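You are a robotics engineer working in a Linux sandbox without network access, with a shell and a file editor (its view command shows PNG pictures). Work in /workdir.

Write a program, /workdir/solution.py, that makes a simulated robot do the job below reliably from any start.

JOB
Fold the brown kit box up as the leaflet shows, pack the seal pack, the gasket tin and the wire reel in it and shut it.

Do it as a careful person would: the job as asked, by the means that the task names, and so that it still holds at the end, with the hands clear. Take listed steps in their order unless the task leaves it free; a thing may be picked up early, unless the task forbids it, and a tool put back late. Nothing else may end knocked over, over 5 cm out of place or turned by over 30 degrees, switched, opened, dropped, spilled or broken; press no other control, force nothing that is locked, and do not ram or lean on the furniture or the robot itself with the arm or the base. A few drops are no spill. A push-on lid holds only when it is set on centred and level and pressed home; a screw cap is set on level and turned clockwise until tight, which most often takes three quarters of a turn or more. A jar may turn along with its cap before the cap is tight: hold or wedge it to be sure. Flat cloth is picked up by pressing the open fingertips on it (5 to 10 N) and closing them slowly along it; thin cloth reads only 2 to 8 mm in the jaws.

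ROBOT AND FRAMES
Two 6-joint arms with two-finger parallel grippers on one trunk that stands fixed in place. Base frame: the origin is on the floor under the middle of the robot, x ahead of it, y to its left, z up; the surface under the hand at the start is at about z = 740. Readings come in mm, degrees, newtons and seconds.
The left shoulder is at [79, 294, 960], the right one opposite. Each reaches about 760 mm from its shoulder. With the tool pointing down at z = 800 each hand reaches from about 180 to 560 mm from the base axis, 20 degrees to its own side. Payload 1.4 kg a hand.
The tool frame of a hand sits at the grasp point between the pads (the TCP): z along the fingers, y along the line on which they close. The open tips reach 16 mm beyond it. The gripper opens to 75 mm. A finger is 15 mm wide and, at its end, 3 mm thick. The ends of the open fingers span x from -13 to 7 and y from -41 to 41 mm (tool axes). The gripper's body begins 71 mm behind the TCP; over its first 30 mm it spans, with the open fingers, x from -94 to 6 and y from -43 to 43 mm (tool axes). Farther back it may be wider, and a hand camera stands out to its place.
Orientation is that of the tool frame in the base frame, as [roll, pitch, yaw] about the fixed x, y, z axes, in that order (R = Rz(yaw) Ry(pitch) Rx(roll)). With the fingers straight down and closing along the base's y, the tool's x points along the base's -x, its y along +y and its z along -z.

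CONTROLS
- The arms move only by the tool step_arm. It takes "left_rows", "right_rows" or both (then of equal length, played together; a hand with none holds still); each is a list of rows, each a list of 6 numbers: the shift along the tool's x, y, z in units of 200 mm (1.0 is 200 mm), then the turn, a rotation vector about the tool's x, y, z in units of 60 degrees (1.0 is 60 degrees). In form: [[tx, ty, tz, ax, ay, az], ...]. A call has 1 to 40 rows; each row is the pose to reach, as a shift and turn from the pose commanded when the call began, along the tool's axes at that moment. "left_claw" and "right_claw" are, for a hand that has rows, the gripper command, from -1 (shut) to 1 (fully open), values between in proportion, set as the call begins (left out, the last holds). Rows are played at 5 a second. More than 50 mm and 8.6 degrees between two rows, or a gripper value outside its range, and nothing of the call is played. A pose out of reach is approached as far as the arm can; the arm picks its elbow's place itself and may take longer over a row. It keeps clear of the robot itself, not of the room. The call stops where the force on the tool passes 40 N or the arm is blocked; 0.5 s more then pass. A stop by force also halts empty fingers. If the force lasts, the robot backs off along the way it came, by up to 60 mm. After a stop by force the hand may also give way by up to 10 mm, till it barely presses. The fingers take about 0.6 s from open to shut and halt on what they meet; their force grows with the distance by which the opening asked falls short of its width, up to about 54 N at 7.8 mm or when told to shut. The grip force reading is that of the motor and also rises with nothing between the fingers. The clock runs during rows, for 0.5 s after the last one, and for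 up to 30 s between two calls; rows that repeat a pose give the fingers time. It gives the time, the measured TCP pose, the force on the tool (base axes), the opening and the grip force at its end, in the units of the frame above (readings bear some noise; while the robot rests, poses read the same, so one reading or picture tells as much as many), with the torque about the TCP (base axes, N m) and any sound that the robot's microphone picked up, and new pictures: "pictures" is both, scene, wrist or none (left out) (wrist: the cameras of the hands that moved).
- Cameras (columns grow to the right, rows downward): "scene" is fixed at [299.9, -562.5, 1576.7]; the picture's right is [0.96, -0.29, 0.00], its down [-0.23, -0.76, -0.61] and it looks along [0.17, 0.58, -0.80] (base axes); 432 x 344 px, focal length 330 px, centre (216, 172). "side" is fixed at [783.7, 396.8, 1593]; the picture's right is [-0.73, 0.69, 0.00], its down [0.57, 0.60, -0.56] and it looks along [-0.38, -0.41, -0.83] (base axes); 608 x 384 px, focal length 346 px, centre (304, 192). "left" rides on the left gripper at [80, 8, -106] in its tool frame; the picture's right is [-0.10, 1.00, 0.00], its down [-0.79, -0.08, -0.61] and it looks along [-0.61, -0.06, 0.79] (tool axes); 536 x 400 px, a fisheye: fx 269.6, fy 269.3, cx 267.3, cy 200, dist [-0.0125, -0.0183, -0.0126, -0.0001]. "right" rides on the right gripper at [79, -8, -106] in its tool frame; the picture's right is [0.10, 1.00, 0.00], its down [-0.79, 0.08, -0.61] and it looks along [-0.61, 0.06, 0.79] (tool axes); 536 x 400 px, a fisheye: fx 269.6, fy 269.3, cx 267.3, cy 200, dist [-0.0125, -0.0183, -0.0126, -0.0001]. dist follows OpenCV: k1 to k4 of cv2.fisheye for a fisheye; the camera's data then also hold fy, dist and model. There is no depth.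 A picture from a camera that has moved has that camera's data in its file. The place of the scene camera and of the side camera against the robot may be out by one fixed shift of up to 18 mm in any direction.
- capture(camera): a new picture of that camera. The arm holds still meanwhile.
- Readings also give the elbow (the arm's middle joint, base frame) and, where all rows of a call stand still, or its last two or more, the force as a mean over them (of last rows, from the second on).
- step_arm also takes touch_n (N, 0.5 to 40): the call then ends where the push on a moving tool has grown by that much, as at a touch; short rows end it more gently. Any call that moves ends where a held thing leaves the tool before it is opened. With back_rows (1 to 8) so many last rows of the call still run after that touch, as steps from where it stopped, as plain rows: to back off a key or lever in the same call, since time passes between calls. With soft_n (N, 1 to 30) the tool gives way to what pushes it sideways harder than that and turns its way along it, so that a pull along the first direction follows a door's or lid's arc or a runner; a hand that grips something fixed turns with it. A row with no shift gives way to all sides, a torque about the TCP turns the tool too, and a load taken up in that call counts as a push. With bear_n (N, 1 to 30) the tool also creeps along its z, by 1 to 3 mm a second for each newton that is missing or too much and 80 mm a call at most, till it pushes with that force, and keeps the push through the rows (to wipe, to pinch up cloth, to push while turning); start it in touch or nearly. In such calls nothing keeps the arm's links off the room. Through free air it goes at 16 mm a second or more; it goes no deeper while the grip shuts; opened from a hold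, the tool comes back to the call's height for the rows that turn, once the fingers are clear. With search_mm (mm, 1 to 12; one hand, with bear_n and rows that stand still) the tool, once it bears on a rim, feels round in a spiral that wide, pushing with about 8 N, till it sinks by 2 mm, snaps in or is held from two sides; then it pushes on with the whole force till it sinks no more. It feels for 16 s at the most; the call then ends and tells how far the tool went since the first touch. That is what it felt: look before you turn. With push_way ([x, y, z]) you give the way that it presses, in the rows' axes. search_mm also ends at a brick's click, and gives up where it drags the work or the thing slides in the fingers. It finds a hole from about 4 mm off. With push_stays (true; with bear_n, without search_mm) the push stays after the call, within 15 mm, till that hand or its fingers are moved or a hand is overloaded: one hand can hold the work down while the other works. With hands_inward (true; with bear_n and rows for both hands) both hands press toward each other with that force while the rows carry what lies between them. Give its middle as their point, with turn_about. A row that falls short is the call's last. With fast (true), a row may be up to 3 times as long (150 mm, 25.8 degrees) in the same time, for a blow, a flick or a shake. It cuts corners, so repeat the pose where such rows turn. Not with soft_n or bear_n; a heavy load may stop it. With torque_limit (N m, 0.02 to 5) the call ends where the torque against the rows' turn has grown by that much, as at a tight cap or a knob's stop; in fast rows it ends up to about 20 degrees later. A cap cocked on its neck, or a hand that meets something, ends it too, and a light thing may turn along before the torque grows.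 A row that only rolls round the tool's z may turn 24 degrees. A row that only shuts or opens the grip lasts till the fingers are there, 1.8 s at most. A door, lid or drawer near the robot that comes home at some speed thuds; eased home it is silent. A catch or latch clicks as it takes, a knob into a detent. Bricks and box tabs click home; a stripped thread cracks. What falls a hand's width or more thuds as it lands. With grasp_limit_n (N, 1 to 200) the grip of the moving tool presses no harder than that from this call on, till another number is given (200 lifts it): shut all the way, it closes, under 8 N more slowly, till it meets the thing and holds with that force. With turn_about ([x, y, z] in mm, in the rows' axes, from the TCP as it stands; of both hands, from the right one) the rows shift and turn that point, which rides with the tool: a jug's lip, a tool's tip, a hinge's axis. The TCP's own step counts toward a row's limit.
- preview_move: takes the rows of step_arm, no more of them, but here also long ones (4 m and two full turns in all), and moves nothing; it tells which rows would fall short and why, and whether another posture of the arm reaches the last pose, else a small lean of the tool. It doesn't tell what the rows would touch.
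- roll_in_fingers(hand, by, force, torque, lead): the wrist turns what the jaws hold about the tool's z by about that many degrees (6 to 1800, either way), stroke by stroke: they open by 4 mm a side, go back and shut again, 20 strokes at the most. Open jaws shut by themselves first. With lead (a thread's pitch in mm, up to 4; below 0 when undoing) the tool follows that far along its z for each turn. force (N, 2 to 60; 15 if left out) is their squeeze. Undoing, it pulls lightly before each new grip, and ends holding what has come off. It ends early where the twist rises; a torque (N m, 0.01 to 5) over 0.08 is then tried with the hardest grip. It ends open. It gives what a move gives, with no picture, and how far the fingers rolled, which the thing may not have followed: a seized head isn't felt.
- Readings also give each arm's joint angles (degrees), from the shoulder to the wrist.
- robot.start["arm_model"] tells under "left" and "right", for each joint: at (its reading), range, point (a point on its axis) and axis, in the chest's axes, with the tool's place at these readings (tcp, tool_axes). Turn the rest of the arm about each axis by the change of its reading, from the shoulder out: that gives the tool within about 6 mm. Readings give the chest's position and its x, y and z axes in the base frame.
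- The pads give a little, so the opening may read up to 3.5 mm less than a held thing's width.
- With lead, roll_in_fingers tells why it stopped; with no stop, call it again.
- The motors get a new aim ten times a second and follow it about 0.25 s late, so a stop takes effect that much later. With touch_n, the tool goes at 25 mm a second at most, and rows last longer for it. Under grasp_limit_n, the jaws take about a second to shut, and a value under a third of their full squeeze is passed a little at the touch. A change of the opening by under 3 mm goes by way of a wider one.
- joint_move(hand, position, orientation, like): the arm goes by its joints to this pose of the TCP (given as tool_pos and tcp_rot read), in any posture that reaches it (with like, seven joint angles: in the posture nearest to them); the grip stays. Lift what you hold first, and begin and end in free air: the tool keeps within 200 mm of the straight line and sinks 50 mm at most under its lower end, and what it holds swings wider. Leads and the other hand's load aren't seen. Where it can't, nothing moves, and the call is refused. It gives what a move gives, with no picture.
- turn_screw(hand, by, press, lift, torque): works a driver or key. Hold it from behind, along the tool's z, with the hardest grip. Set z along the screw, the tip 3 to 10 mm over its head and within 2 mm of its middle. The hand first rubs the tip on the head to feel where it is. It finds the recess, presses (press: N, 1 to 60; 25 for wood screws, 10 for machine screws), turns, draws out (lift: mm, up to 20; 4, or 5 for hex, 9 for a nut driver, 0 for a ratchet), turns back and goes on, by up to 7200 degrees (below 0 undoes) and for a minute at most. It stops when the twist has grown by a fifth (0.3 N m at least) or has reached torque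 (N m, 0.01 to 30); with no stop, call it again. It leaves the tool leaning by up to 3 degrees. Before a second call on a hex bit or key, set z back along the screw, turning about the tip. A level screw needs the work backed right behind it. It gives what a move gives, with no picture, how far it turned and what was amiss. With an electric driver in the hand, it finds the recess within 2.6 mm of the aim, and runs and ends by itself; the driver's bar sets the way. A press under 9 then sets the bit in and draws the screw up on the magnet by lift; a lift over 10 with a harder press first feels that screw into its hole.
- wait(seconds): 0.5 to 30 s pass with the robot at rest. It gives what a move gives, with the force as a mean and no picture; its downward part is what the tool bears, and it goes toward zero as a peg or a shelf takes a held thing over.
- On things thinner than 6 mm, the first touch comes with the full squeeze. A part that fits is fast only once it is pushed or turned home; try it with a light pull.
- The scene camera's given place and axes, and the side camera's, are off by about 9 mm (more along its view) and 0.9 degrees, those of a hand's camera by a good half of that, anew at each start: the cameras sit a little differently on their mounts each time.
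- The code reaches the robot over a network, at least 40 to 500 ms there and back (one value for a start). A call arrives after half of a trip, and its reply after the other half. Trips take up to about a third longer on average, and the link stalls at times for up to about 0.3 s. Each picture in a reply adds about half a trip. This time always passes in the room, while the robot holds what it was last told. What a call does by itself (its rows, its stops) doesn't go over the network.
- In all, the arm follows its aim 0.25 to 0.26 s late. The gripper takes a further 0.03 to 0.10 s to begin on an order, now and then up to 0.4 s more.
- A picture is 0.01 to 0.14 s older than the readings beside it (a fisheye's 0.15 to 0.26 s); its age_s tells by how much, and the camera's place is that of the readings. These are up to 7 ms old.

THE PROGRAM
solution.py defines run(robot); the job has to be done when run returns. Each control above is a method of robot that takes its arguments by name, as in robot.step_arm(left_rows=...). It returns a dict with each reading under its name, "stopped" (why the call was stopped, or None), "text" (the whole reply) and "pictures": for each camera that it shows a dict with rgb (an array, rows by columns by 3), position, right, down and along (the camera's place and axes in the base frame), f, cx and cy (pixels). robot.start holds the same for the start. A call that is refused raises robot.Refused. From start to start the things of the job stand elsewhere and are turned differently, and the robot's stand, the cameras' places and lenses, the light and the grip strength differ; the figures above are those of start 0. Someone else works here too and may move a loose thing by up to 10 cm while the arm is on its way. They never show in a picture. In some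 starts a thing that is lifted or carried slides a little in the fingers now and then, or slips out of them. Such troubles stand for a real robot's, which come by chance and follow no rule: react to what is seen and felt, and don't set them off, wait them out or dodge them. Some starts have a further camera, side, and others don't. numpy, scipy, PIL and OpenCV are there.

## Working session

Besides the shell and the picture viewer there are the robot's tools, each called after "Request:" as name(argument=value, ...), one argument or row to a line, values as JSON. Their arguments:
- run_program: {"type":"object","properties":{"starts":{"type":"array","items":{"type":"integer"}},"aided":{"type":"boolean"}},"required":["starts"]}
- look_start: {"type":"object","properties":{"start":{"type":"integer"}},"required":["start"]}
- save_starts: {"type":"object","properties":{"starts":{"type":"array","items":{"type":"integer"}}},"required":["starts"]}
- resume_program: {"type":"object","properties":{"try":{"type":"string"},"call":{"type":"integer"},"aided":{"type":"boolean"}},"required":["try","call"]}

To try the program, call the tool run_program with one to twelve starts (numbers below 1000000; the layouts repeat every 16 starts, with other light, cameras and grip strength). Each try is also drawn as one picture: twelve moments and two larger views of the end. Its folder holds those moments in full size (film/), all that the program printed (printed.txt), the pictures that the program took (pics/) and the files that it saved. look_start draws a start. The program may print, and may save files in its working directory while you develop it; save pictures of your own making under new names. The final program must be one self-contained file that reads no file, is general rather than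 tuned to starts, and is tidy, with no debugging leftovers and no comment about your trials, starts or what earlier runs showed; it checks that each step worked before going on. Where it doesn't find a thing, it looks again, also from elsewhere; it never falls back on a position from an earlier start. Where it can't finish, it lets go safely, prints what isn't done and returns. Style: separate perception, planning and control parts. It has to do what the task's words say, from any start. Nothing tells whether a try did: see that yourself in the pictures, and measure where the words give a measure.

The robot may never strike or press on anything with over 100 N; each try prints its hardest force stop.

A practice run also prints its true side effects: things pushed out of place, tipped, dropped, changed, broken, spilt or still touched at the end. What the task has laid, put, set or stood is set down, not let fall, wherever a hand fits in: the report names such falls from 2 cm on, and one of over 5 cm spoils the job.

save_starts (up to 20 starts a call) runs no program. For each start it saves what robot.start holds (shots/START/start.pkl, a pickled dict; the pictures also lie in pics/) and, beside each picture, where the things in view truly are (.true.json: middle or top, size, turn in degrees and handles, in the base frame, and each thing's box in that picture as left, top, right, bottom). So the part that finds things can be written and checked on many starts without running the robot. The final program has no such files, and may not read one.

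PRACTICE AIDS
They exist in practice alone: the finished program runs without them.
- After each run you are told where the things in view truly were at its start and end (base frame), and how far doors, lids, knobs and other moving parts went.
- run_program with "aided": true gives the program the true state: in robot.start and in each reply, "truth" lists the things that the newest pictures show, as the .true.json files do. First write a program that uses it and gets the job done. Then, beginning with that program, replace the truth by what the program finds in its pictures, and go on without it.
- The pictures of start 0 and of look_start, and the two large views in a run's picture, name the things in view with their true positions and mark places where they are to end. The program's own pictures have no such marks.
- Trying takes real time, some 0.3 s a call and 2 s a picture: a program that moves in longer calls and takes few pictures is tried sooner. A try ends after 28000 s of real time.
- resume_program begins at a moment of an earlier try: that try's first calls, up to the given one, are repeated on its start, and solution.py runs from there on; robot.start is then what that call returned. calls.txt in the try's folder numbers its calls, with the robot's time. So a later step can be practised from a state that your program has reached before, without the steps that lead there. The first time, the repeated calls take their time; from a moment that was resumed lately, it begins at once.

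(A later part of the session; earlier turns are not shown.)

```bash
cd /workdir; cat src/60_arms.py src/65_eyes.py dev/rig.py dev/e.py dev/mk.py dev/lib.py
```

```text
# ---------------------------------------------------------------- control: the arms

class Arms:
    """Moves the tools along true poses, and tells where they are and what the cameras see."""

    def __init__(self, robot):
        self.robot = robot
        self.readings = {name: value for name, value in robot.start.items() if name != "pictures"}
        self.kinematics = {hand: Kinematics(robot.start, hand) for hand in HANDS}
        self.router = Router(self.kinematics)
        self.commanded = {hand: self.read(hand) for hand in HANDS}
        self.heard = ""
        for hand, kinematics in self.kinematics.items():
            kinematics.mount = self.read(hand).inverse() @ Camera(robot.start["pictures"][hand]).pose
            kinematics.tool_in_camera = kinematics.mount.inverse()

    def call(self, control, **arguments):
        reply = getattr(self.robot, control)(**arguments)
        if "left_tool_pos" in reply:
            self.readings = reply
        self.heard += reply["text"]
        return reply

    def read(self, hand):
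        axes = Rotation.from_euler("xyz", self.readings[hand + "_tcp_rot"], degrees=True).as_matrix()
        return Pose(self.readings[hand + "_tool_pos"], axes)

    def joints(self, hand):
        kinematics = self.kinematics[hand]
        return kinematics.solve(self.read(hand), np.array(self.readings[hand + "_joint angles"])[kinematics.used])[0]

    def tool(self, hand):
        return self.kinematics[hand].true_pose(self.joints(hand))

    def opening(self, hand):
        return self.readings[hand + "_gripper_width"]

    def wait(self, seconds):
        self.call("wait", seconds=seconds)

    def spheres(self):
        """Centres and radii of spheres that cover both arms."""
        bodies = [self.router.body(hand, self.joints(hand), hand_spheres(self.opening(hand))) for hand in HANDS]
        return np.vstack([centres for centres, _ in bodies]), np.concatenate([radii for _, radii in bodies])

    def follow(self, paths, openings=None, step=30, hold=0, **options):
        """Straight moves through lists of poses, both hands in time with each other; False if cut short."""
        length = max(len(path) for path in paths.values())
        commands = {}
        for hand, path in paths.items():
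            kinematics, joints = self.kinematics[hand], self.joints(hand)
            commands[hand] = []
            for pose in path:
                joints = kinematics.joints_for(pose, joints)
                commands[hand].append(kinematics.pushing(joints, pose))
            commands[hand] = commands[hand] or [self.commanded[hand]]
            commands[hand] += commands[hand][-1:] * (max(length, 1) - len(commands[hand]))
        return self.play(commands, openings or {}, step, hold, options)

    def travel(self, goals, openings=None, hold=1):
        """Brings hands to poses (None: to rest) along free paths."""
        openings = openings or {}
        now = {hand: self.joints(hand) for hand in HANDS}
        goals = {hand: self.router.rest(hand) if pose is None else self.kinematics[hand].joints_for(pose)
                 for hand, pose in goals.items()}
        widest = {hand: max(self.opening(hand), openings.get(hand, 0)) for hand in HANDS}
        plan = self.router.plan(now, goals, widest)
        commands = {hand: [self.kinematics[hand].chain(joints)[0] for joints in plan[hand][1:]] for hand in goals}
        return self.play(commands, openings, 48, hold, {})

    def play(self, commands, openings, step, hold, options):
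        rows = {hand: [] for hand in commands}
        last = {hand: self.commanded[hand] for hand in commands}
        for poses in zip(*commands.values()):
            poses = dict(zip(commands, poses))
            count = max(math.ceil(max(np.divide(last[hand].gap(poses[hand]), (step, 8.4)))) for hand in poses) or 1
            for hand in poses:
                rows[hand] += [last[hand].towards(poses[hand], (k + 1) / count) for k in range(count)]
            last = poses
        rows = {hand: path + path[-1:] * hold for hand, path in rows.items()}
        for first in range(0, len(next(iter(rows.values()))), 40):
            arguments = dict(options)
            for hand, path in rows.items():
                moves = [self.commanded[hand].inverse() @ pose for pose in path[first:first + 40]]
                arguments[hand + "_rows"] = [np.r_[m.p / 200, to_rotvec(m.R) / 60].tolist() for m in moves]
                if hand in openings:
                    arguments[hand + "_claw"] = float(np.clip(openings[hand] / 37.5 - 1, -1, 1))
            reply = self.call("step_arm", **arguments)
            short = [hand for hand in rows if reply["stopped"] or f"{hand} hand out of reach" in reply["text"]]
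            for hand, path in rows.items():
                self.commanded[hand] = self.read(hand) if hand in short else path[first:first + 40][-1]
            if short:
                return False
        return True


class Eyes:
    """Takes pictures with the hand cameras, and learns their colours and their true places."""

    def __init__(self, arms):
        self.arms = arms
        self.white = dict.fromkeys(HANDS, (1, 1, 1))
        self.card_tint = dict.fromkeys(HANDS, 0.27)
        self.groups = []

    def shoot(self, hand):
        picture = self.arms.call("capture", camera=hand)["pictures"][hand]
        return Shot(hand, picture, self.arms.kinematics[hand].posture(self.arms.joints(hand)), self.arms.spheres())

    def develop(self, shot):
        pose = self.arms.kinematics[shot.hand].camera_pose(shot.posture)
        camera = Camera(shot.picture, pose, self.white[shot.hand], self.card_tint[shot.hand])
        centres, radii = shot.robot
        apart = np.linalg.norm(centres - pose.p, axis=1) > radii + 25
        camera.robot = centres[apart], radii[apart]
        return camera

    def look(self, hand):
        return self.develop(self.shoot(hand))

    def tour(self, views, opening=75):
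        """Pictures from a list of views, each a pose for one hand or for both."""
        shots = []
        for poses in views:
            self.arms.travel(poses, dict.fromkeys(poses, opening), hold=2)
            shots += [self.shoot(hand) for hand in poses]
        return shots

    def learn_colours(self, shots):
        """Balances the cameras' colours, and gives the flat blank as they roughly show it (None if they don't)."""
        for hand in HANDS:
            self.white[hand] = white_of([Camera(shot.picture) for shot in shots if shot.hand == hand])
        blank, match = find_blank([self.develop(shot) for shot in shots])
        for hand in HANDS:
            self.card_tint[hand] = card_tint_of([self.develop(shot) for shot in shots if shot.hand == hand], blank)
        return blank if match > 0.2 else None

    def learn_arms(self, shots, blank):
        """Calibrates the arms on pictures of the flat blank, and gives its place (None if they disagree)."""
        sightings = [s for s in (sight_blank(shot, self.develop(shot), blank) for shot in shots) if s]
        if any(sum(s.hand == hand for s in sightings) < 2 for hand in HANDS):
            return None
        errors, blank, misfit = calibrate(self.arms.kinematics, self.groups + [sightings])
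        if misfit > 2:
            return None
        self.groups.append(sightings)
        for hand, kinematics in self.arms.kinematics.items():
            kinematics.errors = errors[hand]
            cameras = [self.develop(shot) for shot in shots if shot.hand == hand]
            kinematics.tool_in_camera = locate_tool(cameras, kinematics.mount) or kinematics.tool_in_camera
        return blank


import pickle, time, base64, io, sys, zlib
np.set_printoptions(precision=1, suppress=True, linewidth=170)
TN={'right side':'near side','left side':'far side','right front ear':'near front ear','left front ear':'far front ear','right back ear':'near back ear','left back ear':'far back ear','front wall':'front wall','wall top':'wall top','inner wall':'inner wall','back wall':'back wall','lid':'lid','lid flap':'flap','right lid wing':'near wing','left lid wing':'far wing'}
AB=dict(zip(TN.values(),'nS fS nFE fFE nBE fBE FW WT IW BW LID FL nW fW'.split()))
class _P(pickle.Pickler):
    def persistent_id(s,o):
        if isinstance(o,Proxy): return 'ROBOT'
        return o.__name__ if isinstance(o,type) and globals().get(o.__name__) is o and o.__module__==Pose.__module__ else None
class _U(pickle.Unpickler):
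    def persistent_load(s,p): return s.robot if p=='ROBOT' else globals()[p]
def dumps(o): b=io.BytesIO(); _P(b).dump(o); return b.getvalue()
def loads(b,robot=None): u=_U(io.BytesIO(b)); u.robot=robot; return u.load()
Shot.__module__=Sighting.__module__=Pose.__module__
class Proxy:
    """counts calls, keeps truth, prints odd reply lines"""
    def __init__(s,robot,calls=0): s.robot=robot; s.start=robot.start; s.Refused=robot.Refused; s.calls=calls; s.truth={}; s.clock=0; s.note(robot.start)
    def note(s,rep):
        s.clock=rep.get('clock',s.clock)
        for t in rep.get('truth') or []: s.truth[t['name']]=dict(t,call=s.calls)
    def __getattr__(s,control):
        def call(**kw):
            rep=getattr(s.robot,control)(**kw); s.calls+=1; s.note(rep)
            if control!='capture':
                extra=[l[:110] for l in rep['text'].split('\n') if not l.startswith(('left_','right_','chest','clock','left joints','right joints','stops so far','hardest press'))]
                if extra: print('  #',s.calls,extra)
            return rep
        return call
    def box(s,since=0):
        b=s.truth.get('brown kit box')
        if not b: return {}
        v=dict(x=b['centre'][0],y=b['centre'][1],yaw=b['yaw']%360-180)
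        v.update({n:s.truth['brown kit box '+k]['now'] for k,n in TN.items() if s.truth.get('brown kit box '+k,{'call':-1})['call']>=since})
        return v
LOG=[]
_shoot=Eyes.shoot
def shoot(s,hand):
    shot=_shoot(s,hand); r=s.arms.robot
    LOG.append(dict(call=r.calls,shot=shot,truth=dict(r.truth),box=r.box(),pose=s.arms.kinematics[hand].camera_pose(shot.posture),white=s.white[hand],tint=s.card_tint[hand],tool=s.arms.tool(hand))); return shot
Eyes.shoot=shoot
_cal=calibrate
def calibrate(k,g):
    r=_cal(k,g); print('calib',[len(x) for x in g],'misfit %.2f'%r[2]); return r
def dump(): open('log.pkl','wb').write(dumps(LOG))
def xyy(b): return vec(b['x'],b['y'],b['yaw'])
def run(robot):
    r=Proxy(robot); arms=Arms(r); eyes=Eyes(arms); print('t0',time.time()%10000)
    shots=eyes.tour(survey_views()); b=eyes.learn_colours(shots); print(xyy(b),eyes.card_tint)
    b=eyes.learn_arms(shots,b); print(xyy(b)-xyy(r.box()))
    open('state_a.pkl','wb').write(dumps(eyes))
    T=lambda n,dx,dy,z: hand_pose(table_pose(max(r.truth[n]['centre'][0]+dx,300),r.truth[n]['centre'][1]+dy,0),(0,0,z),(.15,0,-1),Y*np.sign(dy))
    eyes.tour([{'left':T('seal pack',0,-30,90),'right':T('wire reel',0,-10,90)},{'left':T('gasket tin',-20,10,90)}])
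    shots=eyes.tour(calibration_views(b)); b=eyes.learn_arms(shots,b); print(xyy(b)-xyy(r.box()),r.clock,time.time()%10000)
    open('state_b.pkl','wb').write(dumps(eyes)); dump()
import sys,glob,base64,zlib
# mk.py [exp.py [state.pkl...]]   (no argument: the final program)
s=''.join(open(f).read() for f in sorted(glob.glob('/workdir/src/*.py')))
if len(sys.argv)>1:
    s+=open('/workdir/dev/rig.py').read()
    if len(sys.argv)>2: s+='\nSTATE=zlib.decompress(base64.b64decode(%r))\n'%base64.b64encode(zlib.compress(open(sys.argv[2],'rb').read()))
    s+=open(sys.argv[1]).read()
compile(s,'s','exec'); open('/workdir/solution.py','w').write(s)
import glob
for f in sorted(glob.glob('/workdir/src/*.py'))+['/workdir/dev/rig.py']: exec(compile(open(f).read(),f,'exec'))
def start(i): return pickle.load(open(f'/workdir/shots/{i}/start.pkl','rb'))
KIN={h:Kinematics(start(12),h) for h in HANDS}; BOX=table_pose(430,20,0)
RT=Router(KIN)
def arm(h,T,w,B,q=None):
    k=KIN[h]; P=Push(B@T,B.R@T.force,T.point); q=k.joints_for(P,q); qc=q+k.strain(q,P); sp=hand_spheres(w)
    return q,RT.body(h,q,sp),RT.body(h,qc,sp)
def apart(L,R,B=BOX,wl=0,wr=0):
    a=arm('left',L,wl,B); b=arm('right',R,wr,B); return round(RT.apart(a[1],b[1])),round(RT.apart(a[2],b[2]))
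def room(h,T,w,B,ang=None,fingers=False):
    q,b,bc=arm(h,T,w,B); RT.blocks=[]
    if ang is not None: RT.avoid_box(Box(dict(ang,x=B.p[0],y=B.p[1],yaw=to_rotvec(B.R)[2])))
    sp=hand_spheres(w); keep=np.r_[(sp[:,2]<-50)|fingers,np.ones(10,bool)]
    stand=(distance_to_block(bc[0],*RT.STAND)-bc[1]).min()
    return round(RT.room((b[0][keep],b[1][keep]))),round(stand),round((B@T).gap(KIN[h].chain(q)[0])[1])
import json
def truth(i):
    T={}
    for f in glob.glob(f'/workdir/shots/{i}/**/*.true.json',recursive=True):
        d=json.load(open(f)); d=d if isinstance(d,list) else d['things']
        for t in d: T[t['name']]=t
    return T
def show(ims,cols,name='a'):
    from PIL import Image
    ims=[Image.fromarray(np.clip(i if i.ndim==3 else np.dstack([i]*3),0,255).astype(np.uint8)) for i in ims]
    W=max(i.width for i in ims); H=max(i.height for i in ims); M=Image.new('RGB',(W*cols,H*((len(ims)+cols-1)//cols)))
    for k,im in enumerate(ims): M.paste(im,(k%cols*W,k//cols*H))
    M.save(f'/workdir/v/{name}.png')
def log(run): return pickle.load(open(glob.glob(f'/workdir/runs/{run}_*/log.pkl')[0],'rb'))
def draw(cam,box,eye=None,reach=3):
    im=np.clip(cam.rgb,0,255).astype(np.uint8).copy(); c=Contour(cam,box,eye or cam.pose); o=c.offsets(cam,reach)
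    for p,a,k in zip(c.pixels,c.against_card,o):
        cv2.circle(im,(int(round(p[0]*4)),int(round(p[1]*4))),4,(0,80,255) if a else (0,200,0) if abs(k)<1.6 else (255,0,0),-1,cv2.LINE_AA,2)
    return im
def cardim(cam): return np.dstack([(cam.card+1)*127]*2+[np.where(cam.clear>0,(cam.card+1)*127,120)])
def rd(run,name='log'): return loads(open(f'/workdir/runs/{run}/{name}.pkl','rb').read())
def cam_of(e,eyes=None):
    if eyes: return eyes.develop(e['shot'])
    c=Camera(e['shot'].picture,e['pose'],e['white'],e['tint']); ce,ra=e['shot'].robot; k=np.linalg.norm(ce-c.pose.p,axis=1)>ra+25; c.robot=ce[k],ra[k]; return c
def true_to_mine(run):
    eyes=rd(run,'state_b'); L=rd(run); e,b,m=_cal(eyes.arms.kinematics,eyes.groups); return eyes,L,b.pose@Box(L[-1]['box']).pose.inverse()
```

```bash
cd /workdir; cat dev/man.py
```

```text
def tip(g,h,pt=TIP): return (g.box.inverse()@g.tool(h))(pt)
class Hold:
    def __init__(s,g,h,p,along,cam,N=16): s.__dict__.update(locals()); s.p=vec(p[0],p[1],3)
    def pose(s,dz=0,F=None): return at(s.g,s.p+dz*Z,s.along,s.cam,TIP,F)
    def press(s,fu=0,fv=0): return s.pose(0,(fu,fv,-s.N))
    def down(s): return [s.pose(0),s.press()]
    def up(s,dz=30):
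        s.p[:2]=tip(s.g,s.h)[:2]; return [s.pose(0),s.pose(dz)]
HU=-20
def handle(g,t,push=0,bend=0,F=0):
    """pinch on the flap, lid at angle t"""
    d=vec(0,-cos(t),sin(t)); e=vec(0,-cos(t+bend),sin(t+bend))
    return at(g,vec(HU,-130.5,1.5)+153*d+14*e,-e+.1*X,(-1,0,0),TIP,-push*d+F*np.cross(d,X))
def lift_lid(g):
    H=Hold(g,'left',(0,-10),(.08,-.33,-1),(0,1,0),18); pt=(3,-38,16); F=7
    R=lambda v,z,F=None,tilt=10: at(g,(0,v,z),(0.1,sin(tilt),-cos(tilt)),(-1,0,0),pt,F)
    g.travel({'left':H.pose(25),'right':R(-332,20)},{'right':75,'left':0})
    g.follow({'left':H.down(),'right':[R(-329,0),R(-328,0,(0,0,-3))]},step=6,hold=1)
    g.follow({'right':[R(-324,0,(0,F,-3))],'left':[H.press(0,-F*.4)]},step=8,hold=1); print(g.st('right',pt))
    def arc(t,f=F,n=1.):
        r=242-t*t/200
        return R(-81.5-r*cos(t),r*sin(t),(0,f*cos(t)+n*sin(t),n*cos(t)-f*sin(t)))
    g.follow({'right':[arc(3)]},step=5); print(g.st('right',pt))
    g.follow({'right':[arc(8),arc(14),arc(20),arc(28),arc(36,5),arc(40,4.5)]},step=10); print(g.st('right',pt),end=' '); g.peek()
    g.follow({'right':[arc(30,3,0),R(-338,70,None,30),R(-335,6,None,45)],'left':[H.press()]},step=25); g.peek('off')
    g.follow({'right':[R(-305,6,None,45),R(-290,50,None,45),handle(g,57)]},step=20); print(g.st('right'),end=' '); g.peek()
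    g.follow({'right':[handle(g,57)]},{'right':1.5},hold=4); print(g.opening('right'),g.readings['right_gripper_force'])
    g.follow({'right':[handle(g,t,3,0,1) for t in (65,75,90)]},step=25); print(g.st('right'),end=' '); g.peek()
    return H
def stick(g,s,a,lean,F=0):
    R=turn(Y,s*a); c=vec(s*86.5,0,1.5); p=c+R@(vec(HU,-130.5,168.5)-c)
    return at(g,p,(sin(lean),0,-cos(lean)),(-1,0,0),TIP,np.cross(Y,unit(p-c)*[1,0,1])*s*F)
def roll_sides(g,H):
    g.follow({'left':H.up()},step=12)
    for s,lean in ((1,14),(-1,38)):
        H=Hold(g,'left',(s*110,15),(.1,-.55,-1),(0,1,0),18)
        g.travel({'left':H.pose(25)}); g.follow({'left':H.down()},step=8)
        g.follow({'right':[stick(g,s,a,lean,2.5) for a in (8,16,24,32,40,48)]},step=15); g.wait(4); print(g.st('right'),end=' '); g.peek('roll')
        g.follow({'right':[stick(g,s,36,lean),stick(g,s,24,lean,-1)]},step=30); g.peek('rest')
        g.follow({'left':H.up(45)},step=12)
        g.follow({'right':[stick(g,s,12,lean+12*s),stick(g,s,0,lean+24*s)]},step=30); g.peek('back',('side','right'))
    H=Hold(g,'left',(0,20),(.08,-.5,-1),(0,1,0),14)
    g.travel({'left':H.pose(25)}); g.follow({'left':H.down()},step=8)
    g.follow({'right':[handle(g,t,0,max(0,50-t)) for t in (75,60,45,30,15,5,-2)]},step=30); g.wait(2); print(g.st('right'),end=' '); g.peek('down')
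    g.follow({'right':[handle(g,t,0,b) for t,b in ((12,30),)]},{'right':40},hold=2)
    g.follow({'right':[handle(g,12,0,30)@Pose((0,0,-50))]}); g.follow({'left':H.up()},step=12); g.peek('free',('side','scene'))
def sweep_side(g,s,top=160,w=50,v=35):
    lu=.1 if s>0 else .15; lv=.6; pt=(6,s*w/2,16)
    def S(p,F=None): return at(g,p,(lu,-lv,-1),(-lu if s>0 else 0,lv,0),pt,F)
    H0=vec(s*86.5,v,1.5); d=lambda t: vec(s*cos(t),0,sin(t)); n=lambda t: vec(-s*sin(t),0,cos(t))
    up=unit(vec(-lu,lv,1))
    def P(t):
        if t<=90: return S(H0+49*d(t)-1.5*n(t)-14*up, vec(-s*np.interp(t,(22,45,90),(6,4,3)),0,np.interp(t,(22,60,90),(1.5,1,0))))
        return S(H0+37*d(t)-2*n(t)-vec(0,7,0),3.5*n(t))
    H=Hold(g,'right',(-55 if s>0 else 20,-20),(.1,.62,-1),(-1,0,0),20)
    g.travel({'left':S(vec(s*142,v-8,45)),'right':H.pose(25)},{'left':w,'right':0})
    g.follow({'right':H.down(),'left':[S(vec(s*142,v-8,5))]},step=10,hold=1)
    g.follow({'left':[P(22)],'right':[H.press(s*2)]},step=8); print(g.st('left',pt))
    g.follow({'left':[P(t) for t in (30,40,52,65,78,90)]},step=8); print(g.st('left',pt),end=' '); g.peek()
    g.follow({'right':[H.press(s*1.5)]})
    steer(g,'left',[(P(t),g.box.R@np.column_stack([n(t),d(t),Y])) for t in (95,105,115,125,135,145,153,top)],vec(4,0,0),True)
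    g.wait(5); print(g.st('left',pt),end=' '); g.peek()
    g.follow({'left':[S(H0+37*d(t)-5*n(t)) for t in (150,130,110)]+[S(vec(s*100,v,45)),S(vec(s*100,v+20,80))]},step=20)
    g.follow({'right':H.up(40)},step=12); g.peek('free',('side','left')); retruth(g)

def steer(g,h,stops,f,show=False,most=12):
    k=g.kinematics[h]
    for pose,frame in stops:
        for _ in range(3):
            g.follow({h:[Push(pose,frame@f)]},step=8)
            err=pose(TIP)-g.tool(h)(TIP)
            if show: g.look('side'); print('  f',f,'e',frame.T@err,round(g.ang['far side']),round(g.ang['near side']))
            f=f+.6*frame.T@k.force_for(g.joints(h),err); f*=min(1,most/np.linalg.norm(f))
            if np.linalg.norm(err)<6: break
    return f
def ear_grip(s,t,a,sd=86):
    if s>0: r,cam,lean=44,t,np.interp(a,(0,90,140),(.35,.3,.15))
    else: r,cam,lean=27,-t,np.interp(a,(0,90,140),(.1,-.05,-.1))
    R=tool_axes((-s,-t*lean,0),(0,cam,0)); p=vec(s*(86.5+22),t*(78.2+r),1.5)
    return panel_pose(ear(s,t),{side(s):sd,ear(s,t):a})@Pose(p-R@TIP,R)
def fold_ears(g,t,top=150,which=(1,-1)):
    h,o=('left','right') if t>0 else ('right','left')
    H=Hold(g,o,(0,-t*102),(.1,t*.5,-1),(-1,0,0),14)
    for k,s in enumerate(which):
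        P=lambda a,dz=0: g.box@ear_grip(s,t,a).shifted(dz*Z); a0=0 if s>0 else 14
        g.travel({h:P(a0,45),o:H.pose(25)} if k==0 else {h:P(a0,45)},{h:45,o:0})
        g.follow({o:H.down() if k==0 else [],h:[P(a0)]},step=15)
        g.follow({h:[P(a0)]},{h:0},hold=3); g.peek('pinch'); print(g.opening(h))
        g.follow({h:[P(a) for a in (30,50,70,90)]},step=15); g.peek('90')
        g.follow({h:[P(a) for a in (110,125,top)]},step=12); g.wait(5); g.peek('top'); print(g.st(h),g.box.inverse()(P(top)(TIP)))
        g.follow({h:[P(a) for a in (120,100,85)]},step=20); g.follow({h:[P(85)]},{h:30},hold=1); g.follow({h:[P(85,50)]}); g.peek('free')
    g.follow({o:H.up(60)},step=15); g.peek('',('side',h))
def tip_box(g,top=36):
    H=Hold(g,'left',(0,110),(.08,-.6,-1),(-1,0,0),18)
    def P(a,dz=0,F=0):
        R=turn(X,-a); c=vec(0,81.5,1.5); p=c+R@(vec(-89,-35,28)-c)+dz*Z
        return at(g,p,turn(X,-a*.2)@vec(.1,.2,-1),(0,-1,0),TIP,F*R@Z)
    g.travel({'left':H.pose(25),'right':P(0,45)},{'left':0,'right':40})
    g.follow({'left':H.down(),'right':[P(0)]},step=10)
    g.follow({'right':[P(0)]},{'right':1.5},hold=4); print(g.opening('right'))
    g.follow({'right':[P(a,0,1.5) for a in (5,12,20,28,top)]},step=12); g.wait(4); print(g.st('right'),end=' '); g.peek('top')
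    g.follow({'right':[P(a) for a in (24,12)]+[P(0,0,-2)]},step=15); g.peek('down')
    g.follow({'right':[P(0)]},{'right':40},hold=2); g.follow({'right':[P(0,50)]}); g.peek('open')
    g.follow({'left':H.up(50)},step=12); g.peek('free',('side','left')); retruth(g)
def front_up(g):
    H=Hold(g,'right',(-20,-25),(.1,.6,-1),(-1,0,0),20); w=50; pt=(3,w/2,16); o=vec(0,0,0)
    L=lambda v,z,F=None,tilt=10: at(g,o+(0,v,z),(0.1,-sin(tilt),-cos(tilt)),(-1,0,0),pt,F)
    g.travel({'right':H.pose(60),'left':L(200,40,None,30)},{'left':w,'right':0})
    g.follow({'right':[H.pose(10)]})
    g.follow({'right':H.down(),'left':[L(198,3,None,35)]},step=6,hold=1); g.peek('in')
    def S(t,r,f): return L(81.5+r*cos(t)+2*sin(t),1.5+r*sin(t)-2*cos(t),(0,-f*sin(t),f*cos(t)),np.interp(t,(0,60,90),(40,40,20)))
    g.follow({'left':[L(172,3,(0,-1,0),40),S(20,86,1.5),S(45,86,1.5),S(70,86,1.8),S(88,86,2)]},step=12); print(g.st('left',pt),end=' '); g.peek()
    def O(a):
        d=vec(0,cos(a),sin(a)); n=vec(0,-sin(a),cos(a)); p=vec(0,81.5,50.4)+(38*d)-3*n
        return L(p[1],p[2],None,20),g.box.R@np.column_stack([n,d,X])
    for a in (110,130,150,170,190):
        f=steer(g,'left',[O(a)],vec(3.5,0,0) if a==110 else f,most=7); print(f,g.st('left',pt),end=' '); g.peek()
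    g.wait(4)
    g.follow({'left':[O(a)[0] for a in (160,130,100)]+[L(135,100,None,20),L(150,130,None,20)]},step=20); g.peek('free',('side','left'))
    return H
def roll_in(g):
    H=Hold(g,'right',(-20,-35),(.1,.62,-1),(-1,0,0),20); w=52; pt=(3,-w/2,16)
    L=lambda v,z,tilt,F=None: at(g,(0,v,z),(0.1,-sin(tilt),-cos(tilt)),(-1,0,0),pt,F and (0,)+F)
    g.travel({'right':H.pose(25),'left':L(130,80,28)},{'left':w,'right':0})
    g.follow({'right':H.down()},step=8)
    g.follow({'left':[L(108,84,28,(-1,0)),L(80,88,26,(-1.5,0)),L(52,82,22,(-2,-1))]},step=12); print(g.st('left',pt),end=' '); g.peek()
    g.follow({'left':[L(*k) for k in ((41,68,14,(-2,-4)),(37,53,6,(-.5,-5)),(36,40,0,(0,-5)),(38,26,0,(1,-5)))]},step=6,hold=1); print(g.st('left',pt),end=' '); g.peek()
    C=lambda v,z,F=None: at(g,(0,v,z),(.1,0,-1),(-1,0,0),TIP,F)
    g.follow({'left':[C(78,24)]},{'left':0},step=2,hold=6,grasp_limit_n=20); print(g.st('left'),g.opening('left'),end=' '); g.peek('shut')
    g.follow({'left':[C(78,24)]},{'left':0},hold=3,grasp_limit_n=200); print(g.st('left'),g.opening('left'),end=' '); g.peek('hard')
    g.follow({'left':[C(78,24)]},{'left':0},hold=3,grasp_limit_n=12); print(g.st('left'),g.opening('left'),end=' '); g.peek('soft')
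    for f in (10,18,26):
        g.follow({'left':[C(78,20,(0,0,-f))]},step=5,hold=1); print(g.st('left'),g.opening('left'),end=' '); g.peek(f)
    g.follow({'left':[C(78,18)]},{'left':30},hold=2,grasp_limit_n=200); g.follow({'left':[C(78,80)]}); g.peek('free',('side','left'))
    return H
def LA(bw,lid,fl=0,**k): return {'back wall':bw,'lid':lid,'flap':fl,**k}
def flap_grip(g,bw,lid,fl,back=0,u=-20,F=None):
    R=tool_axes((.1,1,0),(-1,0,0)); T=g.box@panel_pose('flap',LA(bw,lid,fl))@Pose(vec(u,-298-back,1.5)-R@TIP,R)
    return T if F is None else Push(T,g.box.R@vec(*F))
def wing_grip(g,s,a,A,lam=10,r=30,back=0):
    R=tool_axes((-s*sin(lam),cos(lam),0),(-s,0,0)); p=vec(s*(82+r),-248-back,1.5)
    return g.box@panel_pose(wing(s),dict(A,**{wing(s):a}))@Pose(p-R@TIP,R)
def redo_ears(g,top=157):
    t=-1; h='right'
    for s in (1,-1):
        P=lambda a,dz=0: g.box@ear_grip(s,t,a,89).shifted(dz*Z); a0=77
        g.travel({h:P(a0,45)},{h:30}); g.follow({h:[P(a0)]},step=15); g.follow({h:[P(a0)]},{h:0},hold=3)
        g.follow({h:[P(a) for a in (90,110,125,140,top)]},step=12); g.wait(5); g.peek('top')
        g.follow({h:[P(a) for a in (130,110,90)]},step=20); g.follow({h:[P(90)]},{h:30},hold=1); g.follow({h:[P(90,50)]}); g.peek('free')
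def back_up(g):
    P=lambda *a,**k: flap_grip(g,*a,**k); h='right'
    g.travel({h:P(0,14,25,45)},{h:40}); g.follow({h:[P(0,14,25)]},step=15); g.follow({h:[P(0,14,25)]},{h:1.5},hold=3); print(g.opening(h))
    g.follow({h:[P(15,14,20),P(30,14,10),P(45,14,5),P(60,14,0),P(75,14,0),P(90,14,-8)]},step=20); g.wait(4); g.peek('up')
    g.follow({h:[P(70,14,0),P(55,14,0)]},step=20); g.follow({h:[P(55,14,0)]},{h:40},hold=1); g.follow({h:[P(55,14,0,45)]}); g.peek('free',('side','right'))
def fold_wings(g):
    h='right'
    for s,a0,top,lam in ((-1,25,155,10),(1,0,145,10)):
        A=LA(g.ang['back wall'],g.ang['lid']); P=lambda a,back=0: wing_grip(g,s,a,A,lam,back=back)
        g.travel({h:P(a0/2,50)},{h:45}); g.follow({h:[P(a0/2)]},step=15); g.follow({h:[P(a0)]},{h:0},hold=3); print(g.opening(h),end=' '); g.peek('pinch')
        g.follow({h:[P(a) for a in (40,55,70,90)]},step=15); g.peek('90')
        g.follow({h:[P(a) for a in (110,125,top)]},step=12); g.wait(5); print(g.st(h),g.box.inverse()(P(top)(TIP)),end=' '); g.peek('top')
        g.follow({h:[P(a) for a in (120,100,85)]},step=20); g.follow({h:[P(85)]},{h:30},hold=1); g.follow({h:[P(85,60)]}); g.peek('free',('side','right'))
def fold_flap(g,top=135):
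    P=lambda *a,**k: flap_grip(g,*a,u=-44,**k); h='right'; b,l=g.ang['back wall'],g.ang['lid']
    g.travel({h:P(b,l,0,45)},{h:45}); g.follow({h:[P(b,l,0)]},step=15); g.follow({h:[P(b,l,0)]},{h:0},hold=3); held(g,h)
    g.follow({h:[P(b*.7,l*.8,20),P(b*.4,l*.6,45),P(0,8,70),P(0,3,90,F=(0,0,-1)),P(0,0,110,F=(0,0,-2)),P(0,0,top,F=(0,0,-2))]},step=20); g.wait(4); print(g.st(h),end=' '); g.peek('top')
    g.follow({h:[P(0,3,110),P(0,8,85)]},step=20); g.follow({h:[P(0,8,85)]},{h:30},hold=1); g.follow({h:[P(0,8,85,50)]}); g.peek('free',('side','right'))
def lid_point(g,bw,lid,tilt,F=None,r=130,gap=0):
    Q=panel_pose('lid',LA(bw,lid)); T=at(g,Q((0,-130.5-r,-1-gap)),(.1,sin(tilt),-cos(tilt)),(-1,0,0),(3,2,16))
    return T if F is None else Push(T,g.box.R@(Q.R@Z*F[0]+Y*F[1]))
def raise_back(g):
    h='right'; P=lambda *a,**k: lid_point(g,*a,**k)
    T=lambda v,z,tilt=48: at(g,(0,v,z),(.1,sin(tilt),-cos(tilt)),(-1,0,0))
    g.travel({h:T(-305,25)},{h:0}); g.follow({h:[T(-300,6),T(-275,6)]},step=10)
    g.follow({h:[P(b,l,48,(.8,0),r=r) for b,l,r in ((5,10,142),(20,12,140),(45,14,135),(70,16,130),(88,20,130))]},step=20); g.wait(4); print(g.st(h),end=' '); g.peek('up')
    g.follow({h:[P(70,16,48),P(45,14,48),P(40,10,48,gap=20)]},step=20); g.peek('rest',('side','right'))
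def squeeze_flap(g,w=16,hold=3):
    h='right'; A=LA(g.ang['back wall'],g.ang['lid']); Q=g.box@panel_pose('lid',A)
    def P(beta,w,a=34,back=0):
        R=tool_axes((.2,cos(beta),sin(beta)),(-1,0,0)); p=vec(-20,-283.5+a,-1)-back*R[:,2]
        return Q@Pose(p-R@vec(3,-w/2,16),R)
    g.travel({h:P(36,66,back=45)},{h:75}); g.follow({h:[P(36,66)]},step=15); g.peek('in',('side','right'))
    for beta,ww,a in ((33,52,34),(25,42,36),(15,30,40),(3,w,44)):
        g.follow({h:[P(beta,ww,a)]},{h:ww},step=4); print(g.opening(h),end=' '); g.peek(ww)
    g.wait(hold)
    g.follow({h:[P(15,40,40),P(33,66)]},{h:75},step=15); g.follow({h:[P(36,66,back=50)]}); g.peek('free',('side','right'))
def shut(g):
    h='right'; w=42; cams=('side','right')
    P=lambda v,z,t,F=None: at(g,(0,v,z),(.15,sin(t),-cos(t)),(-1,0,0),(3,-w/2,16),F and (0,)+F)
    g.follow({h:[P(-300,80,72),P(-290,38,72),P(-215,36,72)]},{h:w}); g.peek()
    for v,z,F in ((-150,34,(1,0)),(-118,33,(2,-.5)),(-100,33,(3.5,-1)),(-83,33,(5,-1.5))):
        g.follow({h:[P(v,z,72,F)]},step=10); print(g.st(h,(3,-w/2,16)),end=' '); g.peek(v,cams); retruth(g)
    g.save('c')
    for t in (62,54,46,38,30,23):
        g.follow({h:[P(-83,33,t,(5,-4))]},step=8); print(g.st(h,(3,-w/2,16)),end=' '); g.peek(t,cams)
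    g.follow({h:[P(-83,31,20,(4,-9))]},step=8); g.wait(5); g.peek('press',cams)
    g.follow({h:[P(-85,33,20),P(-100,90,20)]},step=12); g.peek('off',cams)
    for k in range(3): g.wait(10); g.peek('wait',cams)
def wing_jaws(g,s,A,beta,w,a,back=0,v=-247):
    i=vec(-s,0,0); e=i*cos(beta)+Z*sin(beta); m=-i*sin(beta)+Z*cos(beta); gam=0 if s>0 else 15
    R=tool_axes(Y*cos(gam)+e*sin(gam)+(s<0)*.42*sin(beta)*m,s*e); p=vec(s*82,v,0)+a*i+w/2*m-back*Y
    return g.box@panel_pose('lid',A)@Pose(p-R@vec(6 if s>0 else -9,0,16),R)
def squeeze_wing(g,s,w=15,hold=3):
    h='right'; A=LA(g.ang['back wall'],g.ang['lid']); P=lambda *a,**k: wing_jaws(g,s,A,*a,**k)
    g.travel({h:P(38,72,36,back=95)},{h:75}); g.follow({h:[P(38,72,36)]},step=15); g.peek('in',('side','right'))
    for beta,ww,a in ((33,52,32),(25,42,33),(15,30,35),(5,w,37)):
        g.follow({h:[P(beta,ww,a)]},{h:ww},step=4); print(g.opening(h),end=' '); g.peek(ww,('side','right'))
    g.wait(hold)
    g.follow({h:[P(15,40,36),P(36,72,36)]},{h:75},step=15); g.follow({h:[P(38,72,36,back=95)]}); g.peek('free',('side','right'))
def ease_sides(g):
    T=lambda u,z,F=None: at(g,(u,-25,z),(.1,.5,-1),(-1,0,0),TIP,F)
    g.travel({'right':T(50,90)},{'right':0}); g.follow({'right':[T(50,38),T(72,38,(1,0,0)),T(76,38,(4,0,0))]},step=10,hold=3)
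    g.follow({'right':[T(50,41),T(-60,41),T(-82,38,(-1,0,0)),T(-84,38,(-4,0,0))]},step=10,hold=3)
    g.follow({'right':[T(-50,41),T(-50,100)]}); g.peek('free'); retruth(g)
def fold_flap2(g,top=115):
    P=lambda *a,**k: flap_grip(g,*a,u=-44,**k); h='right'; b,l=g.ang['back wall'],g.ang['lid']
    g.travel({h:P(b,l,0,45)},{h:45}); g.follow({h:[P(b,l,0)]},step=15); g.follow({h:[P(b,l,0)]},{h:0},hold=3); held(g,h)
    g.follow({h:[P(b,l,25),P(10,16,55),P(8,14,80),P(8,14,top),P(8,14,85),P(10,18,60)]},step=20); print(g.st(h),end=' ')
    g.follow({h:[P(10,18,60)]},{h:30},hold=1); g.follow({h:[P(10,18,60,50)]}); g.peek('free',('side','right'))
def back_wall_up(g):
    h='right'; cams=('side','right')
    P=lambda v,z,t,w,F=None: at(g,(0,v,z),(.15,sin(t),-cos(t)),(-1,0,0),(3,-w/2,16),F and (0,)+F)
    w=42
    g.travel({h:P(-300,45,76,0)},{h:0}); g.follow({h:[P(-280,26,76,0),P(-205,24,76,0)]}); g.follow({h:[P(-205,24,76,w)]},{h:w},step=7)
    g.follow({h:[P(v,z,t,w,F) for v,z,t,F in ((-150,26,76,(1,0)),(-122,28,75,(2,-.5)),(-101,31,74,(3.5,-1)),(-83,33,72,(5,-1.5)))]},step=10); print(g.st(h,(3,-w/2,16)),end=' '); g.peek('up')
    for t in (62,54,50):
        g.follow({h:[P(-83,33,t,w,(5,-4))]},step=8); print(g.st(h,(3,-w/2,16)),end=' '); g.peek(t); retruth(g)
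    g.wait(5)
def tuck(g):
    w=42; cams=('side','left')
    P=lambda t,F,v=-84: at(g,(0,v,32),(.15,sin(t),-cos(t)),(-1,0,0),(3,-w/2,16),(0,)+F)
    L=lambda v,z,ww,F=None,t=65: at(g,(0,v,z),(.15,-sin(t),-cos(t)),(-1,0,0),(3,ww/2,16),F and (0,)+F)
    st=lambda ww: print(g.st('left',(3,-ww/2,16)),g.st('right',(3,-w/2,16)),end=' ')
    g.follow({'right':[P(50,(0,-3.5))]},step=8)
    H=Hold(g,'left',(0,86),(.08,-.55,-1),(-1,0,0),14); H.p[2]=0
    g.follow({'left':[H.pose(0),H.pose(10).shifted(15*Y),L(140,64,0)]},step=25)
    g.follow({'left':[L(140,64,63),L(140,64,63),L(110,64,63)]},{'left':63},step=15,hold=1); g.peek('ready',cams)
    for v,z,ww,f,t in ((110,31,63,.5,48),(100,32,55,3.5,47),(91,33,48,4.5,46),(83,34,42,6,45),(83,34,34,6,42),(83,34,24,6,38)):
        g.follow({'left':[L(v,z,ww,(-f,0))],'right':[P(t,(f,-3.5))]},{'left':ww},step=6); st(ww); g.peek(v,('left',))
    g.save('d')
    g.follow({'left':[L(88,34,24,(-1,0))],'right':[P(28,(1,-7))]},step=5); g.peek('down',cams)
    g.follow({'left':[L(88,34,24,(-1,0))],'right':[P(20,(1,-9))]},step=5); g.wait(3); g.peek('down',cams)
    g.follow({'left':[L(100,40,24),L(130,60,24)],'right':[P(20,(0,-7)),P(20,(0,-7))]},step=10); g.peek('left off',cams)
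    g.follow({'right':[P(20,(0,0),-87),P(20,(0,0),-92).shifted(30*Z),P(20,(0,0),-120).shifted(90*Z)]},step=10); g.peek('off',cams)
    g.wait(10); g.peek('wait',cams+('right',))
def tuck2(g):
    w=42; cams=('side','left'); pt=(3,-3,16)
    P=lambda t,F,v=-84: at(g,(0,v,32),(.15,sin(t),-cos(t)),(-1,0,0),(3,-w/2,16),(0,)+F)
    L=lambda v,z,F=None,t=18: at(g,(0,v,z),(.1,-sin(t),-cos(t)),(-1,0,0),pt,F and (0,)+F)
    st=lambda: print(g.st('left',pt),g.st('right',(3,-w/2,16)),end=' ')
    g.follow({'right':[P(47,(0,-3.5))]},step=8)
    H=Hold(g,'left',(0,86),(.08,-.55,-1),(-1,0,0),14); H.p[2]=0
    g.follow({'left':[H.pose(0),H.pose(10).shifted(15*Y),L(115,58)]},step=25,hold=1); g.peek('ready',cams)
    for v,f,t,n in ((92,2,47,3.5),(80,4,47,3.5),(70,4,47,3.5),(65,4.5,46,4)):
        g.follow({'left':[L(v,58,(-f,0))],'right':[P(t,(f,-n))]},step=8); st(); g.peek(v,('left',))
    g.save('d')
    for v,z,f,t,n in ((67,55,4,40,7),(69,54,3,33,10),(76,56,1,26,10)):
        g.follow({'left':[L(v,z,(-f,0))],'right':[P(t,(f,-n))]},step=8); st(); g.peek(v,('left',))
    g.follow({'left':[L(95,65),L(95,100)],'right':[P(22,(0,-10))]},step=12); g.peek('left off',cams); retruth(g)
    g.follow({'left':[L(50,95),L(50,55),L(50,52,(0,-5))]},step=12); st(); g.peek('pressed',cams)
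    g.follow({'right':[P(22,(0,0),-87),P(22,(0,0),-92).shifted(30*Z),P(22,(0,0),-120).shifted(90*Z)]},step=12)
    g.follow({'left':[L(50,52),L(50,90)]},step=12); g.peek('off',cams)
    g.wait(15); g.peek('wait',cams+('right',))
def tuck3(g):
    cams=('side','left'); pt=(3,-3,16)
    def P(e,w,F,v=-83):
        t=e+math.degrees(math.asin((1.5+18.4*cos(e))/(w+3)))
        return Push(at(g,(0,v,32),(.15*cos(t)+.05,sin(t),-cos(t)),(-1,0,0),(3,-w/2,16)),g.box.R@vec(0,*F),vec(3,w/2,16))
    L=lambda v,z,F=None,t=17: at(g,(0,v,z),(.1,-sin(t),-cos(t)),(-1,0,0),pt,F and (0,)+F)
    def st():
        w=g.opening('right'); lo,up=tip(g,'right',(3,-w/2,16)),tip(g,'right',(3,w/2+2,16)); l=tip(g,'left',pt)
        print('L',l,'R',lo,'gap %.0f eps %.0f'%(l[1]-lo[1],math.degrees(math.atan2(up[2]-52,up[1]-lo[1]-1.5))),vec(*g.readings['right_contact_force'])[1:],end=' ')
    for w in (52,62,72): g.follow({'right':[P(22,w,(2,-2))]},{'right':w},step=12)
    g.follow({'right':[P(20,w,(0,-1.5))]},step=8,hold=1); st(); g.peek('wide',cams)
    H=Hold(g,'left',(0,86),(.08,-.55,-1),(-1,0,0),14); H.p[2]=0
    g.follow({'left':[H.pose(0),H.pose(10).shifted(15*Y),L(115,58)]},step=25,hold=1); st(); g.peek('ready',('left',))
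    for v,f,n in ((85,2.5,2),(67,3,3)):
        g.follow({'left':[L(v,57,(-f,0))],'right':[P(20,w,(f-.5,-n))]},step=6); st(); g.peek(v,('left',))
    g.save('d')
    for v,f,e,n in ((67,3,15,7),(68,3,11,11),(72,2,6,12)):
        g.follow({'left':[L(v,57,(-f,0))],'right':[P(e,w,(f-.5,-n))]},step=4); st(); g.peek(v,('left',))
    g.follow({'left':[L(90,62),L(100,80)],'right':[P(3,w,(0,-10))]},step=12); st(); g.peek('left off',cams); retruth(g)
    g.follow({'right':[P(0,w,(0,-10))]},step=6,hold=3); st(); g.peek('pressed',cams)
    g.follow({'right':[P(0,w,(0,0),-86),P(0,w,(0,0),-92).shifted(30*Z),P(0,w,(0,0),-120).shifted(90*Z)]},step=12); g.peek('off',cams)
    g.wait(15); g.peek('wait',cams+('right',))
```

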